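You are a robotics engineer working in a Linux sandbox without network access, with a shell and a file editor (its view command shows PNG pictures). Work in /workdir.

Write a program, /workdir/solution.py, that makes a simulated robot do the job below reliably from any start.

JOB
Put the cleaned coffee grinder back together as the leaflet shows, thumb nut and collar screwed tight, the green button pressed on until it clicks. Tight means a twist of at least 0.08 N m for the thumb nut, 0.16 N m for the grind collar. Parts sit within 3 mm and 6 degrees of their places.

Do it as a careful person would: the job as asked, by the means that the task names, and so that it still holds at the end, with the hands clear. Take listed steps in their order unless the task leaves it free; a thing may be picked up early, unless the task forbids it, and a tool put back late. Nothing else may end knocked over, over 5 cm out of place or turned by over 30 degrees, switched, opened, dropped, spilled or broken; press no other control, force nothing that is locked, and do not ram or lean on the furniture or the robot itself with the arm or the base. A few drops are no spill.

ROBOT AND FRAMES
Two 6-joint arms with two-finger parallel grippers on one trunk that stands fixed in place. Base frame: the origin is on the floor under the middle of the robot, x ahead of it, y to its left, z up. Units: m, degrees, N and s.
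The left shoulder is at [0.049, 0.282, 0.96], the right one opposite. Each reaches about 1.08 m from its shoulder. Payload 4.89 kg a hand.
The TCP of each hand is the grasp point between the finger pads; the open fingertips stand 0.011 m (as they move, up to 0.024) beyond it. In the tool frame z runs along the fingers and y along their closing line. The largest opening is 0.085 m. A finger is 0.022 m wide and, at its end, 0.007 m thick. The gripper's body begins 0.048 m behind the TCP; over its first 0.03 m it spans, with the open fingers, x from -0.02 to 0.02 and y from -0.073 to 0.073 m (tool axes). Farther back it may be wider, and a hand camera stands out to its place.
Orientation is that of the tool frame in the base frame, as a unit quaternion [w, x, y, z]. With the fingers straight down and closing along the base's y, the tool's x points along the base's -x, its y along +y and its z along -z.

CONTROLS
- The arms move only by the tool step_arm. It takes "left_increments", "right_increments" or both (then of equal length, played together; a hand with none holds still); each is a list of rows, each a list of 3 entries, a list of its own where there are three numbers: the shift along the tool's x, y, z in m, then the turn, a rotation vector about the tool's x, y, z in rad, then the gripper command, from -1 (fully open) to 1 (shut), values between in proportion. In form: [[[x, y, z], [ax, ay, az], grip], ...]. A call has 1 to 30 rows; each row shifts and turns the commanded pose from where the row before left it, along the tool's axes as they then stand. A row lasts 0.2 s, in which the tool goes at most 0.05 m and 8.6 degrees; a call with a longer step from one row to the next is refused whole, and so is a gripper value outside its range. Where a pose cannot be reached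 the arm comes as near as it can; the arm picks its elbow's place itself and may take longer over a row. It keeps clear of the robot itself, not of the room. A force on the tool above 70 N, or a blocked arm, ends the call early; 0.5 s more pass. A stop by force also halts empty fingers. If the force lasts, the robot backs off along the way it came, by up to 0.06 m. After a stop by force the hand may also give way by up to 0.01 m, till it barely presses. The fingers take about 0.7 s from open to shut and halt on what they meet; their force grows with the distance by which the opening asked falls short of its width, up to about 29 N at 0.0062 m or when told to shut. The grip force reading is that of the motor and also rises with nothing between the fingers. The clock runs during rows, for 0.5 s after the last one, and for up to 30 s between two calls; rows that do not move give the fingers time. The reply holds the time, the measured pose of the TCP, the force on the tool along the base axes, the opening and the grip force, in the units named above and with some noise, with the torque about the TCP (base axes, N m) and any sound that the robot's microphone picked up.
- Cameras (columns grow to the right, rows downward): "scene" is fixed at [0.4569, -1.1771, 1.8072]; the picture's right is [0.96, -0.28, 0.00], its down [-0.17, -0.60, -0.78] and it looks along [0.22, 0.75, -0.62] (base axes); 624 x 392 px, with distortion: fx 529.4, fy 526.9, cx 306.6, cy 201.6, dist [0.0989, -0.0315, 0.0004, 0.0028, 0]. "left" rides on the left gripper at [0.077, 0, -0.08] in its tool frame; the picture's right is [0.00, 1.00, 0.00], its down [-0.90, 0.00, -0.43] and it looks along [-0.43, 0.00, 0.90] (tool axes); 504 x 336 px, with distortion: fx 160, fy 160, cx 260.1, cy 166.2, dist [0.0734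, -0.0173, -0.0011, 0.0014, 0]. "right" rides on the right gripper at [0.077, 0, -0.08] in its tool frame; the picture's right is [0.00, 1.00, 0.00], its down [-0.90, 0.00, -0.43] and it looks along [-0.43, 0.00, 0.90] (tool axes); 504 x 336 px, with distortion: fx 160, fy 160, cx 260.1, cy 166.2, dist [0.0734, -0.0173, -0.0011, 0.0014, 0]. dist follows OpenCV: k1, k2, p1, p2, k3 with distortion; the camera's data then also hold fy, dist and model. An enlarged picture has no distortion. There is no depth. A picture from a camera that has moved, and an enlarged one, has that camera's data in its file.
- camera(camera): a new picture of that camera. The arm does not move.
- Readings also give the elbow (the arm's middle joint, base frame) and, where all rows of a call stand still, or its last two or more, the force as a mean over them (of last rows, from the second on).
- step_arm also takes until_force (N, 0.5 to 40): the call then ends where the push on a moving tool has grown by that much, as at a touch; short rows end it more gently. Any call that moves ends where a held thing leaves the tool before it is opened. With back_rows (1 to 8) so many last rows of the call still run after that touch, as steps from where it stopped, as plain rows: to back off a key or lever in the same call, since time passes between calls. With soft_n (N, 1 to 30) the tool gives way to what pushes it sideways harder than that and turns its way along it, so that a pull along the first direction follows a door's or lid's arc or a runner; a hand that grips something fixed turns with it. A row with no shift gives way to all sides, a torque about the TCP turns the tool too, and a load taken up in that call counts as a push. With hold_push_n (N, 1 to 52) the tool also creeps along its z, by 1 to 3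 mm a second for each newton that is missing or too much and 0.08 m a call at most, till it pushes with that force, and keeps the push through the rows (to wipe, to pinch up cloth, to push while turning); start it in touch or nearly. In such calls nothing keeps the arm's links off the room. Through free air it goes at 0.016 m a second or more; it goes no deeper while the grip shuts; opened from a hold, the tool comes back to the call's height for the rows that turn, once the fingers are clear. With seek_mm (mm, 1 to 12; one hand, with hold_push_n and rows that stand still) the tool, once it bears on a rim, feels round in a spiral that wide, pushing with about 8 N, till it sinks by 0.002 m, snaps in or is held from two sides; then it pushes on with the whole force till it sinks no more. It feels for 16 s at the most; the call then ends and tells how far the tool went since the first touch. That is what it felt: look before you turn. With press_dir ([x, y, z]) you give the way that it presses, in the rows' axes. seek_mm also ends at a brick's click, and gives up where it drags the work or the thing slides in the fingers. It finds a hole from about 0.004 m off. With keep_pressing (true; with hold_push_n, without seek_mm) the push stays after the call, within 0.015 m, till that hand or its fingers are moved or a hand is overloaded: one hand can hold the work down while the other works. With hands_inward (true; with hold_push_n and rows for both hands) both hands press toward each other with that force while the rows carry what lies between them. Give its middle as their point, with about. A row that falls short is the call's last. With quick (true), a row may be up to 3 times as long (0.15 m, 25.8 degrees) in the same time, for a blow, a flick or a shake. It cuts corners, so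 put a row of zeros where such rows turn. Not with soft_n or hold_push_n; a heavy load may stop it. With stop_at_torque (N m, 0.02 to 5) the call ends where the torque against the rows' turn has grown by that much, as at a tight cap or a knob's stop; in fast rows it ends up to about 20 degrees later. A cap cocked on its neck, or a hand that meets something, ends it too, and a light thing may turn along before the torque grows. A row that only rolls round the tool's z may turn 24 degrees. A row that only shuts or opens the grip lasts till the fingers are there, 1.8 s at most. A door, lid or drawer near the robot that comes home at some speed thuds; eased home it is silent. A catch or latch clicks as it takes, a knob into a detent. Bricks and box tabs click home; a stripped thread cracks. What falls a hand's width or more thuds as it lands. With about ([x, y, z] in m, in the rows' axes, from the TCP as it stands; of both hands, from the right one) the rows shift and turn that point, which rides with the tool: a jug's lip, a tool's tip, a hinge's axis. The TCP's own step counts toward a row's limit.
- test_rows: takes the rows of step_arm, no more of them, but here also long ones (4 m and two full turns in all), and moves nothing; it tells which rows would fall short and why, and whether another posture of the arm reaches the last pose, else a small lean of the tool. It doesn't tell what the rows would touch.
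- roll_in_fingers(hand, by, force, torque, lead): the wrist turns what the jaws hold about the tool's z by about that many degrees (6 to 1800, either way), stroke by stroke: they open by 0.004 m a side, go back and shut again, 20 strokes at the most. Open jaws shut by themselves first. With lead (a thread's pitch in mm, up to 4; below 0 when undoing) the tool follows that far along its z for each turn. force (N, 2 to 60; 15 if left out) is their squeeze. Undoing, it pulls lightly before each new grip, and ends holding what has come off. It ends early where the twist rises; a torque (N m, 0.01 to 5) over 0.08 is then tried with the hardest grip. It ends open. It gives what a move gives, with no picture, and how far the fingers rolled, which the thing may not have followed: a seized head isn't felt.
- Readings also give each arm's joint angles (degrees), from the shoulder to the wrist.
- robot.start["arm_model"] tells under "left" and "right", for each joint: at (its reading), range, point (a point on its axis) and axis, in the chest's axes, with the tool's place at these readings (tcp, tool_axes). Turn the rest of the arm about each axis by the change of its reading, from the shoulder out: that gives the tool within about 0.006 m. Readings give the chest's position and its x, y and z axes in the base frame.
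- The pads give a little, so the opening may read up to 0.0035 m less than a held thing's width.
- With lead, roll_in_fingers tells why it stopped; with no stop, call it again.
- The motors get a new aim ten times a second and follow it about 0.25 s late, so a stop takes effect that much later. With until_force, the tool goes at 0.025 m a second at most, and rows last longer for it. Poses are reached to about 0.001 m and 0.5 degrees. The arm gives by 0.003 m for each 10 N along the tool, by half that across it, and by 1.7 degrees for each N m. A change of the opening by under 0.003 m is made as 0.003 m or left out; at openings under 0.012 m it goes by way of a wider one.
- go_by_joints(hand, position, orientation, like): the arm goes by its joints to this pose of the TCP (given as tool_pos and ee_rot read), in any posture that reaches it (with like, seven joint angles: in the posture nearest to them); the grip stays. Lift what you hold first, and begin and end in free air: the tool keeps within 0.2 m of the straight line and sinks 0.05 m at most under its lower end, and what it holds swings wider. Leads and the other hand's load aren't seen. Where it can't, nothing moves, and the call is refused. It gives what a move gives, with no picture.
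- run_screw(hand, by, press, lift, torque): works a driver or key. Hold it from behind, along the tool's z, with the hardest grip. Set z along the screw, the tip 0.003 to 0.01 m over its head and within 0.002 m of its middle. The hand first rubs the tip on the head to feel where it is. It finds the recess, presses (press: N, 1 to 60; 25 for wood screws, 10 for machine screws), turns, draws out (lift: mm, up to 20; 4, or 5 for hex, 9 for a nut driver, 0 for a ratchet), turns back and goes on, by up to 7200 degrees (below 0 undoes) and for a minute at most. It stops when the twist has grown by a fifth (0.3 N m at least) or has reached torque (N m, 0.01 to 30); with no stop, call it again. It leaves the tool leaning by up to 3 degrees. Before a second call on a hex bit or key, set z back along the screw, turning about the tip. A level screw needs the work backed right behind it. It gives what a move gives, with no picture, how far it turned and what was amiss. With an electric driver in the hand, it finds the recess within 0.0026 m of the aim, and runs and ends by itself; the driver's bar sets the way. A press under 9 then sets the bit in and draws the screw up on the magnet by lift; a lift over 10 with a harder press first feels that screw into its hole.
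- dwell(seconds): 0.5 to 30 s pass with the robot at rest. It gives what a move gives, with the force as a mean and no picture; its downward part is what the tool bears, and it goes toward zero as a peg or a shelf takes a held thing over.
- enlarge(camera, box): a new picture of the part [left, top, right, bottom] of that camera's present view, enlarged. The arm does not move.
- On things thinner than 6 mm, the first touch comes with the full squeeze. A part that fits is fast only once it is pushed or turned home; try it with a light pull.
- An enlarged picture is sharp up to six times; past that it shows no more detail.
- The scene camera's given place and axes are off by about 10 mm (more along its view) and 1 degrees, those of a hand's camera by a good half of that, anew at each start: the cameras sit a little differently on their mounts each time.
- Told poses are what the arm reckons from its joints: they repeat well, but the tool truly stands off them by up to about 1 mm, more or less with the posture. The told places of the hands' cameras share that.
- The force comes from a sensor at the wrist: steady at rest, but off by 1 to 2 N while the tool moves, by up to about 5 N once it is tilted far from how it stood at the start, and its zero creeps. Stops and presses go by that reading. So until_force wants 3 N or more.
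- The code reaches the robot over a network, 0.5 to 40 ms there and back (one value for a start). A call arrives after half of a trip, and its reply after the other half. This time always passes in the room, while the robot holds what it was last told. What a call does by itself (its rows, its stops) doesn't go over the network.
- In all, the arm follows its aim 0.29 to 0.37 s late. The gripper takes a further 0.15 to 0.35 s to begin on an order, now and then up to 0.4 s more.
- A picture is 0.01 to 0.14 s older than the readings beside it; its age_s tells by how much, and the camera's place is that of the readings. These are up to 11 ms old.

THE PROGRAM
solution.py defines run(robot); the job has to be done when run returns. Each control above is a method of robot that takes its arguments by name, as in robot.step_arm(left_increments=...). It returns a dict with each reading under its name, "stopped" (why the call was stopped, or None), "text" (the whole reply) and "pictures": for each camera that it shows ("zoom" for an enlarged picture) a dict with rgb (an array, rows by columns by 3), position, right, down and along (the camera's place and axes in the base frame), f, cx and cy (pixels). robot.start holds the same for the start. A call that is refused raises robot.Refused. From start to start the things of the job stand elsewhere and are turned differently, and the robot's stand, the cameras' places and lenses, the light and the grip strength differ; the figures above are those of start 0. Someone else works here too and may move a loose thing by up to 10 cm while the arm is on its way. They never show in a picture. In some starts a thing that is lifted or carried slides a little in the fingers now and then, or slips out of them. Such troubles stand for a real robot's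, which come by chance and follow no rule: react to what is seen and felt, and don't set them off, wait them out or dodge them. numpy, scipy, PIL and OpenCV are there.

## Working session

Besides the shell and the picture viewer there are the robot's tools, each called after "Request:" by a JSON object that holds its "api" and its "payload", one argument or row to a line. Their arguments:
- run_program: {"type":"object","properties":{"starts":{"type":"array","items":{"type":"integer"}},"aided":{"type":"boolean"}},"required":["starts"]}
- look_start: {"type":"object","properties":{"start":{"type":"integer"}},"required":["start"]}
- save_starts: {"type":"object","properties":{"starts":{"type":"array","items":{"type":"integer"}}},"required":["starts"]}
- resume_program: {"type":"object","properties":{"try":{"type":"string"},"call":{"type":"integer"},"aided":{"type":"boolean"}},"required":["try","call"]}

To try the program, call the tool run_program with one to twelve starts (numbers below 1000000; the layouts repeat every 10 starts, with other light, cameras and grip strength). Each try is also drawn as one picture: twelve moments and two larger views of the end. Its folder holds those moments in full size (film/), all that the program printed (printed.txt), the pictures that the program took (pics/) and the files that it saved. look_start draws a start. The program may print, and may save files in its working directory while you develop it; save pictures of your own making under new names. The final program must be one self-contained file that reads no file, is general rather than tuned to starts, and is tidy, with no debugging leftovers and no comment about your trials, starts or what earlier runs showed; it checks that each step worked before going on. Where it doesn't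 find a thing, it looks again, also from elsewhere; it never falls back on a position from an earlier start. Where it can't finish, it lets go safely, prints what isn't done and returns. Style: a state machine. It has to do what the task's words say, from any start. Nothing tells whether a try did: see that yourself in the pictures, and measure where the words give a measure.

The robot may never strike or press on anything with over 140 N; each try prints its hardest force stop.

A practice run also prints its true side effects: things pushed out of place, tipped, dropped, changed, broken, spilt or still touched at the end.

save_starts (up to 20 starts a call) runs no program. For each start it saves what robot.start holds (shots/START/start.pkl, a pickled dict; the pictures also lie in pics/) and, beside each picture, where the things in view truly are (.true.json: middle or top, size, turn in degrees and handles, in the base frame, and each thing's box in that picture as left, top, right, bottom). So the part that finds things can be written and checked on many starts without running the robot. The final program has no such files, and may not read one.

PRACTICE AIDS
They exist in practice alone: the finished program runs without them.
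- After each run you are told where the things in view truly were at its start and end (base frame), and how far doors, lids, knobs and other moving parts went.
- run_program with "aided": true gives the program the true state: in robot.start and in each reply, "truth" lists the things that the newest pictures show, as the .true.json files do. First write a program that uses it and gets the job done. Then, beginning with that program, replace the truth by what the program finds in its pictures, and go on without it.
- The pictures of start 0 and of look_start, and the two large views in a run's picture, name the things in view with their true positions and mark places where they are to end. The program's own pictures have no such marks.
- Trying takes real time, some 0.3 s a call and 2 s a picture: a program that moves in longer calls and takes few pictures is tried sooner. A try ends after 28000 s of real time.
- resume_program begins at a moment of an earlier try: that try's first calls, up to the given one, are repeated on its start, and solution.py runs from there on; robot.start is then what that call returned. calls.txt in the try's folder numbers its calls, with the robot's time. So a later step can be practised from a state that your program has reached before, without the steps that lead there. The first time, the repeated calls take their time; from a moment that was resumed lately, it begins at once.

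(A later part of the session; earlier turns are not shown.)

Request:
{"api": "run_program", "payload": {
  "starts": [60,61,62,63,64,65,66,67,68,69],
  "aided": true
}}

```text
start 60: the program ran to its end; ended at 1741 s after 1102 calls; force stops 0; side effects: none; picture: runs/034_start60/film.png
truly, at the start (base frame, m): grinder body middle [0.762, -0.008, 0.917], turned 81.0 degrees; paddle wheel middle [0.906, 0.119, 0.828], turned 94.0 degrees; cone burr middle [0.662, 0.183, 0.831], turned -159.0 degrees; ring burr middle [0.879, 0.443, 0.835], turned 49.0 degrees; gasket middle [0.847, 0.344, 0.827], turned -137.0 degrees; bean hopper middle [0.751, -0.294, 0.864], turned 88.0 degrees; finger guard middle [0.908, 0.214, 0.849], turned 73.0 degrees; hopper lid middle [0.81, -0.542, 0.836], turned -64.0 degrees; grounds cup middle [0.968, 0.05, 0.857], turned -6.0 degrees; thumb nut middle [0.837, -0.399, 0.829], turned 148.0 degrees; grind collar middle [0.7, 0.387, 0.847], turned -159.0 degrees; start button middle [0.758, 0.159, 0.829], turned 58.0 degrees
truly, at the end (base frame, m): grinder body middle [0.763, -0.008, 0.917], turned 81.0 degrees; paddle wheel middle [0.723, -0.002, 0.978], turned 96.0 degrees; cone burr middle [0.723, -0.002, 0.993], turned -166.0 degrees; ring burr middle [0.723, -0.001, 0.993], turned 82.0 degrees; gasket middle [0.723, -0.001, 1.006], turned -139.0 degrees; bean hopper middle [0.723, -0.002, 1.054], turned 85.0 degrees; finger guard middle [0.724, -0.002, 1.046], turned 71.0 degrees; hopper lid middle [0.723, -0.002, 1.104], turned -20.0 degrees; grounds cup middle [0.808, -0.016, 0.871], turned -16.0 degrees; grind collar middle [0.723, -0.002, 0.997], turned -154.0 degrees; start button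 middle [0.851, 0.03, 0.844], turned 57.0 degrees
truly, parts that move: top plan drawer slides from 0 (shut) to 306 (open) mm: 0 at the start, 0 to 0 on the way, 0 at the end; top workshop drawer slides from 0 (shut) to 306 (open) mm: 0 at the start, 0 to 0 on the way, 0 at the end; third plan drawer slides from 0 (shut) to 306 (open) mm: 0 at the start, 0 to 0 on the way, 0 at the end; third workshop drawer slides from 0 (shut) to 306 (open) mm: 0 at the start, 0 to 0 on the way, 0 at the end; top guest drawer slides from 0 (shut) to 306 (open) mm: 0 at the start, 0 to 0 on the way, 0 at the end; third guest drawer slides from 0 (shut) to 306 (open) mm: 0 at the start, 0 to 0 on the way, 0 at the end; top spare drawer slides from 0 (shut) to 306 (open) mm: 0 at the start, 0 to 0 on the way, 0 at the end
last finish:hopper lid calls 1102 time 1741.2 cpu 56

start 61: the program ran to its end; ended at 998 s after 509 calls; force stops 0; side effects: none; picture: runs/034_start61/film.png
truly, at the start (base frame, m): grinder body middle [0.789, -0.059, 0.917], turned -92.0 degrees; paddle wheel middle [0.82, 0.122, 0.828], turned -105.0 degrees; cone burr middle [0.684, 0.214, 0.831], turned 55.0 degrees; ring burr middle [0.744, 0.42, 0.835], turned 85.0 degrees; gasket middle [0.901, 0.197, 0.827], turned -33.0 degrees; bean hopper middle [0.731, -0.256, 0.864], turned 176.0 degrees; finger guard middle [0.996, 0.195, 0.849], turned 63.0 degrees; hopper lid middle [0.705, -0.476, 0.836], turned 166.0 degrees; grounds cup middle [0.964, 0.103, 0.857], turned -73.0 degrees; thumb nut middle [0.765, -0.368, 0.829], turned 34.0 degrees; grind collar middle [0.77, 0.286, 0.847], turned -44.0 degrees; start button middle [0.863, 0.32, 0.829], turned -4.0 degrees
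truly, at the end (base frame, m): grinder body middle [0.789, -0.059, 0.917], turned -92.0 degrees; paddle wheel middle [0.829, -0.06, 0.978], turned -107.0 degrees; cone burr middle [0.829, -0.061, 0.993], turned 56.0 degrees; ring burr middle [0.829, -0.06, 0.993], turned 88.0 degrees; gasket middle [0.83, -0.06, 1.006], turned -38.0 degrees; bean hopper middle [0.731, -0.256, 0.864], turned 176.0 degrees; finger guard middle [0.996, 0.195, 0.849], turned 63.0 degrees; hopper lid middle [0.705, -0.476, 0.836], turned 166.0 degrees; grounds cup middle [0.743, -0.057, 0.871], turned -74.0 degrees; thumb nut middle [0.829, -0.06, 1.009], turned 31.0 degrees; grind collar middle [0.77, 0.286, 0.847], turned -44.0 degrees; start button middle [0.706, -0.107, 0.844], turned -6.0 degrees
truly, parts that move: top workshop drawer slides from 0 (shut) to 306 (open) mm: 0 at the start, 0 to 0 on the way, 0 at the end; top plan drawer slides from 0 (shut) to 306 (open) mm: 0 at the start, 0 to 0 on the way, 0 at the end; third workshop drawer slides from 0 (shut) to 306 (open) mm: 0 at the start, 0 to 0 on the way, 0 at the end; top guest drawer slides from 0 (shut) to 306 (open) mm: 0 at the start, 0 to 0 on the way, 0 at the end; third plan drawer slides from 0 (shut) to 306 (open) mm: 0 at the start, 0 to 0 on the way, 0 at the end; third guest drawer slides from 0 (shut) to 306 (open) mm: 0 at the start, 0 to 0 on the way, 0 at the end
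last finish:gasket calls 509 time 997.8 cpu 73

start 62: the program ran to its end; ended at 915 s after 430 calls; force stops 0; side effects: none; picture: runs/034_start62/film.png
truly, at the start (base frame, m): grinder body middle [0.82, -0.048, 0.917], turned -95.0 degrees; paddle wheel middle [0.73, 0.1, 0.828], turned 35.0 degrees; cone burr middle [0.805, 0.068, 0.831], turned -111.0 degrees; ring burr middle [0.876, 0.087, 0.835], turned -9.0 degrees; gasket middle [0.994, 0.011, 0.827], turned -77.0 degrees; bean hopper middle [0.711, -0.205, 0.864], turned -74.0 degrees; finger guard middle [0.746, 0.324, 0.849], turned -161.0 degrees; hopper lid middle [0.642, -0.528, 0.836], turned 164.0 degrees; grounds cup middle [1.001, 0.223, 0.857], turned -166.0 degrees; thumb nut middle [0.753, -0.358, 0.829], turned 104.0 degrees; grind collar middle [0.825, 0.235, 0.847], turned 112.0 degrees; start button middle [0.901, 0.177, 0.829], turned 84.0 degrees
truly, at the end (base frame, m): grinder body middle [0.82, -0.048, 0.917], turned -95.0 degrees; paddle wheel middle [0.859, -0.051, 0.978], turned 36.0 degrees; cone burr middle [0.859, -0.052, 0.993], turned -105.0 degrees; ring burr middle [0.859, -0.051, 0.993], turned 86.0 degrees; gasket middle [0.86, -0.051, 1.006], turned -71.0 degrees; bean hopper middle [0.86, -0.052, 1.054], turned -72.0 degrees; finger guard middle [0.859, -0.051, 1.046], turned -176.0 degrees; hopper lid middle [0.86, -0.052, 1.104], turned 167.0 degrees; grounds cup middle [0.774, -0.044, 0.871], turned -171.0 degrees; thumb nut middle [0.859, -0.052, 1.009], turned 110.0 degrees; grind collar middle [0.859, -0.052, 0.997], turned 117.0 degrees; start button middle [0.734, -0.092, 0.844], turned 87.0 degrees
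truly, parts that move: top workshop drawer slides from 0 (shut) to 306 (open) mm: 0 at the start, 0 to 0 on the way, 0 at the end; top plan drawer slides from 0 (shut) to 306 (open) mm: 0 at the start, 0 to 0 on the way, 0 at the end; third workshop drawer slides from 0 (shut) to 306 (open) mm: 0 at the start, 0 to 0 on the way, 0 at the end; third plan drawer slides from 0 (shut) to 306 (open) mm: 0 at the start, 0 to 0 on the way, 0 at the end; top guest drawer slides from 0 (shut) to 306 (open) mm: 0 at the start, 0 to 0 on the way, 0 at the end; third guest drawer slides from 0 (shut) to 306 (open) mm: 0 at the start, 0 to 0 on the way, 0 at the end
last finish:hopper lid calls 430 time 914.6 cpu 53

start 63: the program ran to its end; ended at 810 s after 366 calls; force stops 0; side effects: none; picture: runs/034_start63/film.png
truly, at the start (base frame, m): grinder body middle [0.736, -0.103, 0.917], turned -98.0 degrees; paddle wheel middle [0.943, -0.124, 0.828], turned -55.0 degrees; cone burr middle [0.801, 0.029, 0.831], turned -63.0 degrees; ring burr middle [0.92, 0.197, 0.835], turned 102.0 degrees; gasket middle [0.771, 0.264, 0.827], turned -87.0 degrees; bean hopper middle [0.674, -0.278, 0.864], turned -85.0 degrees; finger guard middle [0.936, 0.083, 0.849], turned 27.0 degrees; hopper lid middle [0.62, -0.617, 0.836], turned 76.0 degrees; grounds cup middle [0.905, 0.333, 0.857], turned -126.0 degrees; thumb nut middle [0.626, -0.383, 0.829], turned 29.0 degrees; grind collar middle [0.652, 0.098, 0.847], turned -73.0 degrees; start button middle [0.728, 0.167, 0.829], turned 28.0 degrees
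truly, at the end (base frame, m): grinder body middle [0.736, -0.102, 0.917], turned -98.0 degrees; paddle wheel middle [0.775, -0.108, 0.978], turned -59.0 degrees; cone burr middle [0.776, -0.108, 0.993], turned -65.0 degrees; ring burr middle [0.775, -0.108, 0.993], turned 84.0 degrees; gasket middle [0.776, -0.108, 1.006], turned -87.0 degrees; bean hopper middle [0.776, -0.108, 1.054], turned -84.0 degrees; finger guard middle [0.776, -0.108, 1.046], turned 28.0 degrees; hopper lid middle [0.776, -0.108, 1.104], turned 121.0 degrees; grounds cup middle [0.691, -0.098, 0.871], turned -140.0 degrees; grind collar middle [0.775, -0.108, 0.997], turned -73.0 degrees; start button middle [0.649, -0.143, 0.844], turned 28.0 degrees
truly, parts that move: top workshop drawer slides from 0 (shut) to 306 (open) mm: 0 at the start, 0 to 0 on the way, 0 at the end; top plan drawer slides from 0 (shut) to 306 (open) mm: 0 at the start, 0 to 0 on the way, 0 at the end; third workshop drawer slides from 0 (shut) to 306 (open) mm: 0 at the start, 0 to 0 on the way, 0 at the end; third plan drawer slides from 0 (shut) to 306 (open) mm: 0 at the start, 0 to 0 on the way, 0 at the end; top guest drawer slides from 0 (shut) to 306 (open) mm: 0 at the start, 0 to 0 on the way, 0 at the end; third guest drawer slides from 0 (shut) to 306 (open) mm: 0 at the start, 0 to 0 on the way, 0 at the end; top spare drawer slides from 0 (shut) to 306 (open) mm: 0 at the start, 0 to 0 on the way, 0 at the end
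last finish:hopper lid calls 366 time 810.2 cpu 47

start 64: the program ran to its end; ended at 788 s after 384 calls; force stops 0; side effects: none; picture: runs/034_start64/film.png
truly, at the start (base frame, m): grinder body middle [0.793, 0.203, 0.917], turned -82.0 degrees; paddle wheel middle [0.98, 0.251, 0.828], turned 77.0 degrees; cone burr middle [0.732, 0.579, 0.831], turned -163.0 degrees; ring burr middle [0.598, 0.583, 0.835], turned -4.0 degrees; gasket middle [0.637, 0.33, 0.827], turned -74.0 degrees; bean hopper middle [0.736, 0.014, 0.864], turned -65.0 degrees; finger guard middle [0.733, 0.345, 0.849], turned 144.0 degrees; hopper lid middle [0.77, -0.127, 0.836], turned -72.0 degrees; grounds cup middle [0.683, 0.436, 0.857], turned -57.0 degrees; thumb nut middle [0.861, -0.207, 0.829], turned -106.0 degrees; grind collar middle [0.848, 0.365, 0.847], turned 49.0 degrees; start button middle [0.776, 0.495, 0.829], turned 120.0 degrees
truly, at the end (base frame, m): grinder body middle [0.793, 0.203, 0.917], turned -82.0 degrees; paddle wheel middle [0.833, 0.209, 0.978], turned 77.0 degrees; cone burr middle [0.833, 0.208, 0.993], turned -162.0 degrees; ring burr middle [0.833, 0.208, 0.993], turned -80.0 degrees; gasket middle [0.833, 0.208, 1.006], turned -80.0 degrees; bean hopper middle [0.833, 0.208, 1.054], turned -65.0 degrees; finger guard middle [0.834, 0.208, 1.046], turned 145.0 degrees; hopper lid middle [0.833, 0.208, 1.104], turned -72.0 degrees; grounds cup middle [0.748, 0.196, 0.871], turned -71.0 degrees; thumb nut middle [0.833, 0.209, 1.009], turned -105.0 degrees; grind collar middle [0.833, 0.209, 0.997], turned 50.0 degrees; start button middle [0.72, 0.14, 0.844], turned 121.0 degrees
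truly, parts that move: top workshop drawer slides from 0 (shut) to 306 (open) mm: 0 at the start, 0 to 0 on the way, 0 at the end; top plan drawer slides from 0 (shut) to 306 (open) mm: 0 at the start, 0 to 0 on the way, 0 at the end; third workshop drawer slides from 0 (shut) to 306 (open) mm: 0 at the start, 0 to 0 on the way, 0 at the end; third plan drawer slides from 0 (shut) to 306 (open) mm: 0 at the start, 0 to 0 on the way, 0 at the end; top guest drawer slides from 0 (shut) to 306 (open) mm: 0 at the start, 0 to 0 on the way, 0 at the end; third guest drawer slides from 0 (shut) to 306 (open) mm: 0 at the start, 0 to 0 on the way, 0 at the end; top spare drawer slides from 0 (shut) to 306 (open) mm: 0 at the start, 0 to 0 on the way, 0 at the end
last finish:hopper lid calls 384 time 787.6 cpu 47

start 65: the program ran to its end; ended at 129 s after 79 calls; force stops 0; side effects: none; picture: runs/034_start65/film.png
truly, at the start (base frame, m): grinder body middle [0.795, -0.243, 0.917], turned 82.0 degrees; paddle wheel middle [0.843, 0.034, 0.828], turned 123.0 degrees; cone burr middle [0.806, 0.219, 0.831], turned 40.0 degrees; ring burr middle [0.823, -0.085, 0.835], turned 165.0 degrees; gasket middle [1.014, -0.002, 0.827], turned -164.0 degrees; bean hopper middle [0.677, -0.461, 0.864], turned 69.0 degrees; finger guard middle [0.727, 0.148, 0.849], turned 75.0 degrees; hopper lid middle [0.627, -0.636, 0.836], turned 177.0 degrees; grounds cup middle [0.907, -0.099, 0.857], turned 96.0 degrees; thumb nut middle [0.662, -0.198, 0.829], turned -79.0 degrees; grind collar middle [0.984, 0.194, 0.847], turned -129.0 degrees; start button middle [0.846, -0.033, 0.829], turned -164.0 degrees
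truly, at the end (base frame, m): grinder body middle [0.795, -0.243, 0.917], turned 82.0 degrees; paddle wheel middle [0.843, 0.034, 0.828], turned 123.0 degrees; cone burr middle [0.806, 0.219, 0.831], turned 40.0 degrees; ring burr middle [0.821, -0.08, 0.835], turned 167.0 degrees; gasket middle [1.014, -0.002, 0.827], turned -164.0 degrees; bean hopper middle [0.677, -0.461, 0.864], turned 69.0 degrees; finger guard middle [0.727, 0.148, 0.849], turned 75.0 degrees; hopper lid middle [0.627, -0.636, 0.836], turned 177.0 degrees; grounds cup middle [0.888, -0.122, 0.85], turned 28.0 degrees; thumb nut middle [0.662, -0.198, 0.829], turned -79.0 degrees; grind collar middle [0.984, 0.194, 0.847], turned -129.0 degrees; start button middle [0.883, -0.202, 0.844], turned -119.0 degrees
truly, parts that move: top plan drawer slides from 0 (shut) to 306 (open) mm: 0 at the start, 0 to 0 on the way, 0 at the end; top workshop drawer slides from 0 (shut) to 306 (open) mm: 0 at the start, 0 to 0 on the way, 0 at the end; third plan drawer slides from 0 (shut) to 306 (open) mm: 0 at the start, 0 to 0 on the way, 0 at the end; third workshop drawer slides from 0 (shut) to 306 (open) mm: 0 at the start, 0 to 0 on the way, 0 at the end
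last finish:grounds cup calls 79 time 129.5 cpu 31

start 66: the program ran to its end; ended at 999 s after 472 calls; force stops 0; side effects: none; picture: runs/034_start66/film.png
truly, at the start (base frame, m): grinder body middle [0.797, 0.066, 0.917], turned -66.0 degrees; paddle wheel middle [0.969, 0.019, 0.828], turned 29.0 degrees; cone burr middle [0.967, 0.297, 0.831], turned 85.0 degrees; ring burr middle [0.741, 0.369, 0.835], turned 162.0 degrees; gasket middle [0.827, 0.416, 0.827], turned 29.0 degrees; bean hopper middle [0.735, -0.186, 0.864], turned -103.0 degrees; finger guard middle [0.916, 0.439, 0.849], turned -167.0 degrees; hopper lid middle [0.772, -0.511, 0.836], turned -72.0 degrees; grounds cup middle [0.849, 0.29, 0.857], turned 43.0 degrees; thumb nut middle [0.67, -0.088, 0.829], turned -66.0 degrees; grind collar middle [0.968, 0.15, 0.847], turned 94.0 degrees; start button middle [0.647, 0.012, 0.829], turned -134.0 degrees
truly, at the end (base frame, m): grinder body middle [0.784, 0.076, 0.917], turned -64.0 degrees; paddle wheel middle [0.82, 0.093, 0.978], turned 26.0 degrees; cone burr middle [0.82, 0.094, 0.993], turned 86.0 degrees; ring burr middle [0.82, 0.094, 0.993], turned 115.0 degrees; gasket middle [0.82, 0.093, 1.006], turned 27.0 degrees; bean hopper middle [0.821, 0.093, 1.054], turned -99.0 degrees; finger guard middle [0.821, 0.093, 1.046], turned -167.0 degrees; hopper lid middle [0.82, 0.093, 1.104], turned -75.0 degrees; grounds cup middle [0.743, 0.056, 0.871], turned 47.0 degrees; thumb nut middle [0.82, 0.093, 1.009], turned -61.0 degrees; grind collar middle [0.82, 0.093, 0.997], turned 97.0 degrees; start button middle [0.734, -0.007, 0.844], turned -130.0 degrees
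truly, parts that move: top plan drawer slides from 0 (shut) to 306 (open) mm: 0 at the start, 0 to 0 on the way, 0 at the end; third plan drawer slides from 0 (shut) to 306 (open) mm: 0 at the start, 0 to 0 on the way, 0 at the end; top guest drawer slides from 0 (shut) to 306 (open) mm: 0 at the start, 0 to 0 on the way, 0 at the end; top workshop drawer slides from 0 (shut) to 306 (open) mm: 0 at the start, 0 to 0 on the way, 0 at the end; third workshop drawer slides from 0 (shut) to 306 (open) mm: 0 at the start, 0 to 0 on the way, 0 at the end; top spare drawer slides from 0 (shut) to 306 (open) mm: 0 at the start, 0 to 0 on the way, 0 at the end; third guest drawer slides from 0 (shut) to 306 (open) mm: 0 at the start, 0 to 0 on the way, 0 at the end
last finish:hopper lid calls 472 time 998.6 cpu 82

start 67: the program ran to its end; ended at 1176 s after 636 calls; force stops 0; side effects: none; picture: runs/034_start67/film.png
truly, at the start (base frame, m): grinder body middle [0.818, -0.096, 0.917], turned -81.0 degrees; paddle wheel middle [0.744, 0.237, 0.828], turned -22.0 degrees; cone burr middle [0.714, 0.014, 0.831], turned 72.0 degrees; ring burr middle [0.78, 0.114, 0.835], turned -18.0 degrees; gasket middle [1.005, 0.001, 0.827], turned 114.0 degrees; bean hopper middle [0.758, -0.268, 0.864], turned -18.0 degrees; finger guard middle [0.902, 0.345, 0.849], turned -34.0 degrees; hopper lid middle [0.836, -0.596, 0.836], turned -16.0 degrees; grounds cup middle [0.959, 0.13, 0.857], turned 103.0 degrees; thumb nut middle [0.819, -0.395, 0.829], turned -174.0 degrees; grind collar middle [0.749, 0.347, 0.847], turned -131.0 degrees; start button middle [0.719, 0.167, 0.829], turned 24.0 degrees
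truly, at the end (base frame, m): grinder body middle [0.818, -0.096, 0.917], turned -81.0 degrees; paddle wheel middle [0.857, -0.09, 0.978], turned -19.0 degrees; cone burr middle [0.858, -0.09, 0.993], turned 65.0 degrees; ring burr middle [0.858, -0.09, 0.993], turned -82.0 degrees; gasket middle [0.858, -0.089, 1.006], turned 98.0 degrees; bean hopper middle [0.857, -0.09, 1.054], turned -16.0 degrees; finger guard middle [0.858, -0.09, 1.046], turned -31.0 degrees; hopper lid middle [0.857, -0.091, 1.104], turned -12.0 degrees; grounds cup middle [0.773, -0.104, 0.871], turned 158.0 degrees; grind collar middle [0.857, -0.09, 0.997], turned -129.0 degrees; start button middle [0.747, -0.161, 0.844], turned 25.0 degrees
truly, parts that move: top workshop drawer slides from 0 (shut) to 306 (open) mm: 0 at the start, 0 to 0 on the way, 0 at the end; top plan drawer slides from 0 (shut) to 306 (open) mm: 0 at the start, 0 to 0 on the way, 0 at the end; third workshop drawer slides from 0 (shut) to 306 (open) mm: 0 at the start, 0 to 0 on the way, 0 at the end; third plan drawer slides from 0 (shut) to 306 (open) mm: 0 at the start, 0 to 0 on the way, 0 at the end; top guest drawer slides from 0 (shut) to 306 (open) mm: 0 at the start, 0 to 0 on the way, 0 at the end; third guest drawer slides from 0 (shut) to 306 (open) mm: 0 at the start, 0 to 0 on the way, 0 at the end; top spare drawer slides from 0 (shut) to 306 (open) mm: 0 at the start, 0 to 0 on the way, 0 at the end
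last finish:hopper lid calls 636 time 1176.4 cpu 50

start 68: the program ran to its end; ended at 405 s after 258 calls; force stops 0; side effects: none; picture: runs/034_start68/film.png
truly, at the start (base frame, m): grinder body middle [0.809, 0.144, 0.917], turned 96.0 degrees; paddle wheel middle [0.74, 0.367, 0.828], turned 87.0 degrees; cone burr middle [0.718, 0.494, 0.831], turned -156.0 degrees; ring burr middle [0.859, 0.337, 0.835], turned 136.0 degrees; gasket middle [0.809, 0.595, 0.827], turned 151.0 degrees; bean hopper middle [0.765, -0.041, 0.864], turned -73.0 degrees; finger guard middle [0.756, 0.274, 0.849], turned -124.0 degrees; hopper lid middle [0.752, -0.259, 0.836], turned 72.0 degrees; grounds cup middle [1.018, 0.26, 0.857], turned 5.0 degrees; thumb nut middle [0.775, -0.144, 0.829], turned -30.0 degrees; grind collar middle [0.803, 0.48, 0.847], turned -19.0 degrees; start button middle [0.952, 0.391, 0.829], turned -126.0 degrees
truly, at the end (base frame, m): grinder body middle [0.809, 0.144, 0.917], turned 96.0 degrees; paddle wheel middle [0.74, 0.367, 0.828], turned 87.0 degrees; cone burr middle [0.718, 0.494, 0.831], turned -156.0 degrees; ring burr middle [0.859, 0.337, 0.835], turned 136.0 degrees; gasket middle [0.809, 0.595, 0.827], turned 151.0 degrees; bean hopper middle [0.765, -0.041, 0.864], turned -73.0 degrees; finger guard middle [0.756, 0.274, 0.849], turned -124.0 degrees; hopper lid middle [0.752, -0.259, 0.836], turned 72.0 degrees; grounds cup middle [0.92, 0.42, 0.857], turned -50.0 degrees; thumb nut middle [0.775, -0.144, 0.829], turned -30.0 degrees; grind collar middle [0.803, 0.48, 0.847], turned -19.0 degrees; start button middle [0.884, 0.204, 0.844], turned -168.0 degrees
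truly, parts that move: top workshop drawer slides from 0 (shut) to 306 (open) mm: 0 at the start, 0 to 0 on the way, 0 at the end; top plan drawer slides from 0 (shut) to 306 (open) mm: 0 at the start, 0 to 0 on the way, 0 at the end; third plan drawer slides from 0 (shut) to 306 (open) mm: 0 at the start, 0 to 0 on the way, 0 at the end; third workshop drawer slides from 0 (shut) to 306 (open) mm: 0 at the start, 0 to 0 on the way, 0 at the end
last finish:grounds cup calls 258 time 404.7 cpu 100

start 69: the program ran to its end; ended at 882 s after 409 calls; force stops 0; side effects: none; picture: runs/034_start69/film.png
truly, at the start (base frame, m): grinder body middle [0.864, 0.03, 0.917], turned 59.0 degrees; paddle wheel middle [0.645, 0.296, 0.828], turned -55.0 degrees; cone burr middle [0.717, 0.486, 0.831], turned -46.0 degrees; ring burr middle [0.726, 0.236, 0.835], turned 75.0 degrees; gasket middle [0.851, 0.297, 0.827], turned 149.0 degrees; bean hopper middle [0.703, -0.193, 0.864], turned 165.0 degrees; finger guard middle [0.802, 0.373, 0.849], turned 90.0 degrees; hopper lid middle [0.698, -0.476, 0.836], turned -121.0 degrees; grounds cup middle [0.867, 0.196, 0.857], turned 35.0 degrees; thumb nut middle [0.683, -0.318, 0.829], turned -105.0 degrees; grind collar middle [0.956, 0.346, 0.847], turned 174.0 degrees; start button middle [0.661, 0.105, 0.829], turned 74.0 degrees
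truly, at the end (base frame, m): grinder body middle [0.811, 0.057, 0.917], turned 36.0 degrees; paddle wheel middle [0.787, 0.089, 0.978], turned -55.0 degrees; cone burr middle [0.787, 0.089, 0.993], turned -44.0 degrees; ring burr middle [0.787, 0.089, 0.993], turned 37.0 degrees; gasket middle [0.787, 0.089, 1.006], turned 158.0 degrees; bean hopper middle [0.788, 0.089, 1.054], turned 165.0 degrees; finger guard middle [0.788, 0.088, 1.046], turned 88.0 degrees; hopper lid middle [0.788, 0.089, 1.104], turned -75.0 degrees; grounds cup middle [0.837, 0.019, 0.871], turned 32.0 degrees; grind collar middle [0.787, 0.089, 0.997], turned 172.0 degrees; start button middle [0.9, 0.021, 0.844], turned 72.0 degrees
truly, parts that move: top plan drawer slides from 0 (shut) to 306 (open) mm: 0 at the start, 0 to 0 on the way, 0 at the end; third plan drawer slides from 0 (shut) to 306 (open) mm: 0 at the start, 0 to 0 on the way, 0 at the end; top workshop drawer slides from 0 (shut) to 306 (open) mm: 0 at the start, 0 to 0 on the way, 0 at the end; top guest drawer slides from 0 (shut) to 306 (open) mm: 0 at the start, 0 to 0 on the way, 0 at the end; third workshop drawer slides from 0 (shut) to 306 (open) mm: 0 at the start, 0 to 0 on the way, 0 at the end; third guest drawer slides from 0 (shut) to 306 (open) mm: 0 at the start, 0 to 0 on the way, 0 at the end; top spare drawer slides from 0 (shut) to 306 (open) mm: 0 at the start, 0 to 0 on the way, 0 at the end
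last finish:hopper lid calls 409 time 881.8 cpu 79
```

```bash
cd /workdir && ls && wc -l src/* && cat dev/lg
```

```text
__pycache__
dev
keep
pics
runs
shots
solution.py
src
start0
  137 src/10_base.py
  129 src/20_solids.py
  202 src/25_parts.py
  181 src/30_vision.py
  145 src/35_find.py
  394 src/40_plan.py
  113 src/50_arm.py
  548 src/60_job.py
 1849 total
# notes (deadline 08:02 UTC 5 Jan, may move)
Leaflet order: button(pin on base) , cup (slide between rails under spout), paddle, cone, nut(screw), ring burr (tabs in slots), gasket, collar(screw), hopper, guard, lid
UR5e arms, bases (0.06,+-0.42,0.96); reach is tight -> leaning grasps (about closing axis) + planner. Counter z=0.822. Body front = (sin yaw,-cos yaw); layouts 0,5,8,9 face away.
dev/mont.py OUT COLS files... (env W,G) makes montages. keep/003 = close-ups of all parts (start 1).
#!/bin/sh
# lg RUNDIR FROMREGEX [N]: compact log from the first match
sed -n "/$2/,\$p" /workdir/runs/$1/log.txt | grep -v -e 'turned' -e '^ seen' -e 'stop: row.*touch$' -e '^grinder \[' -e '^missing \[\]' | sed 's/np.float64//g; s/  */ /g' | cut -c1-190 | head -${3:-40}
```

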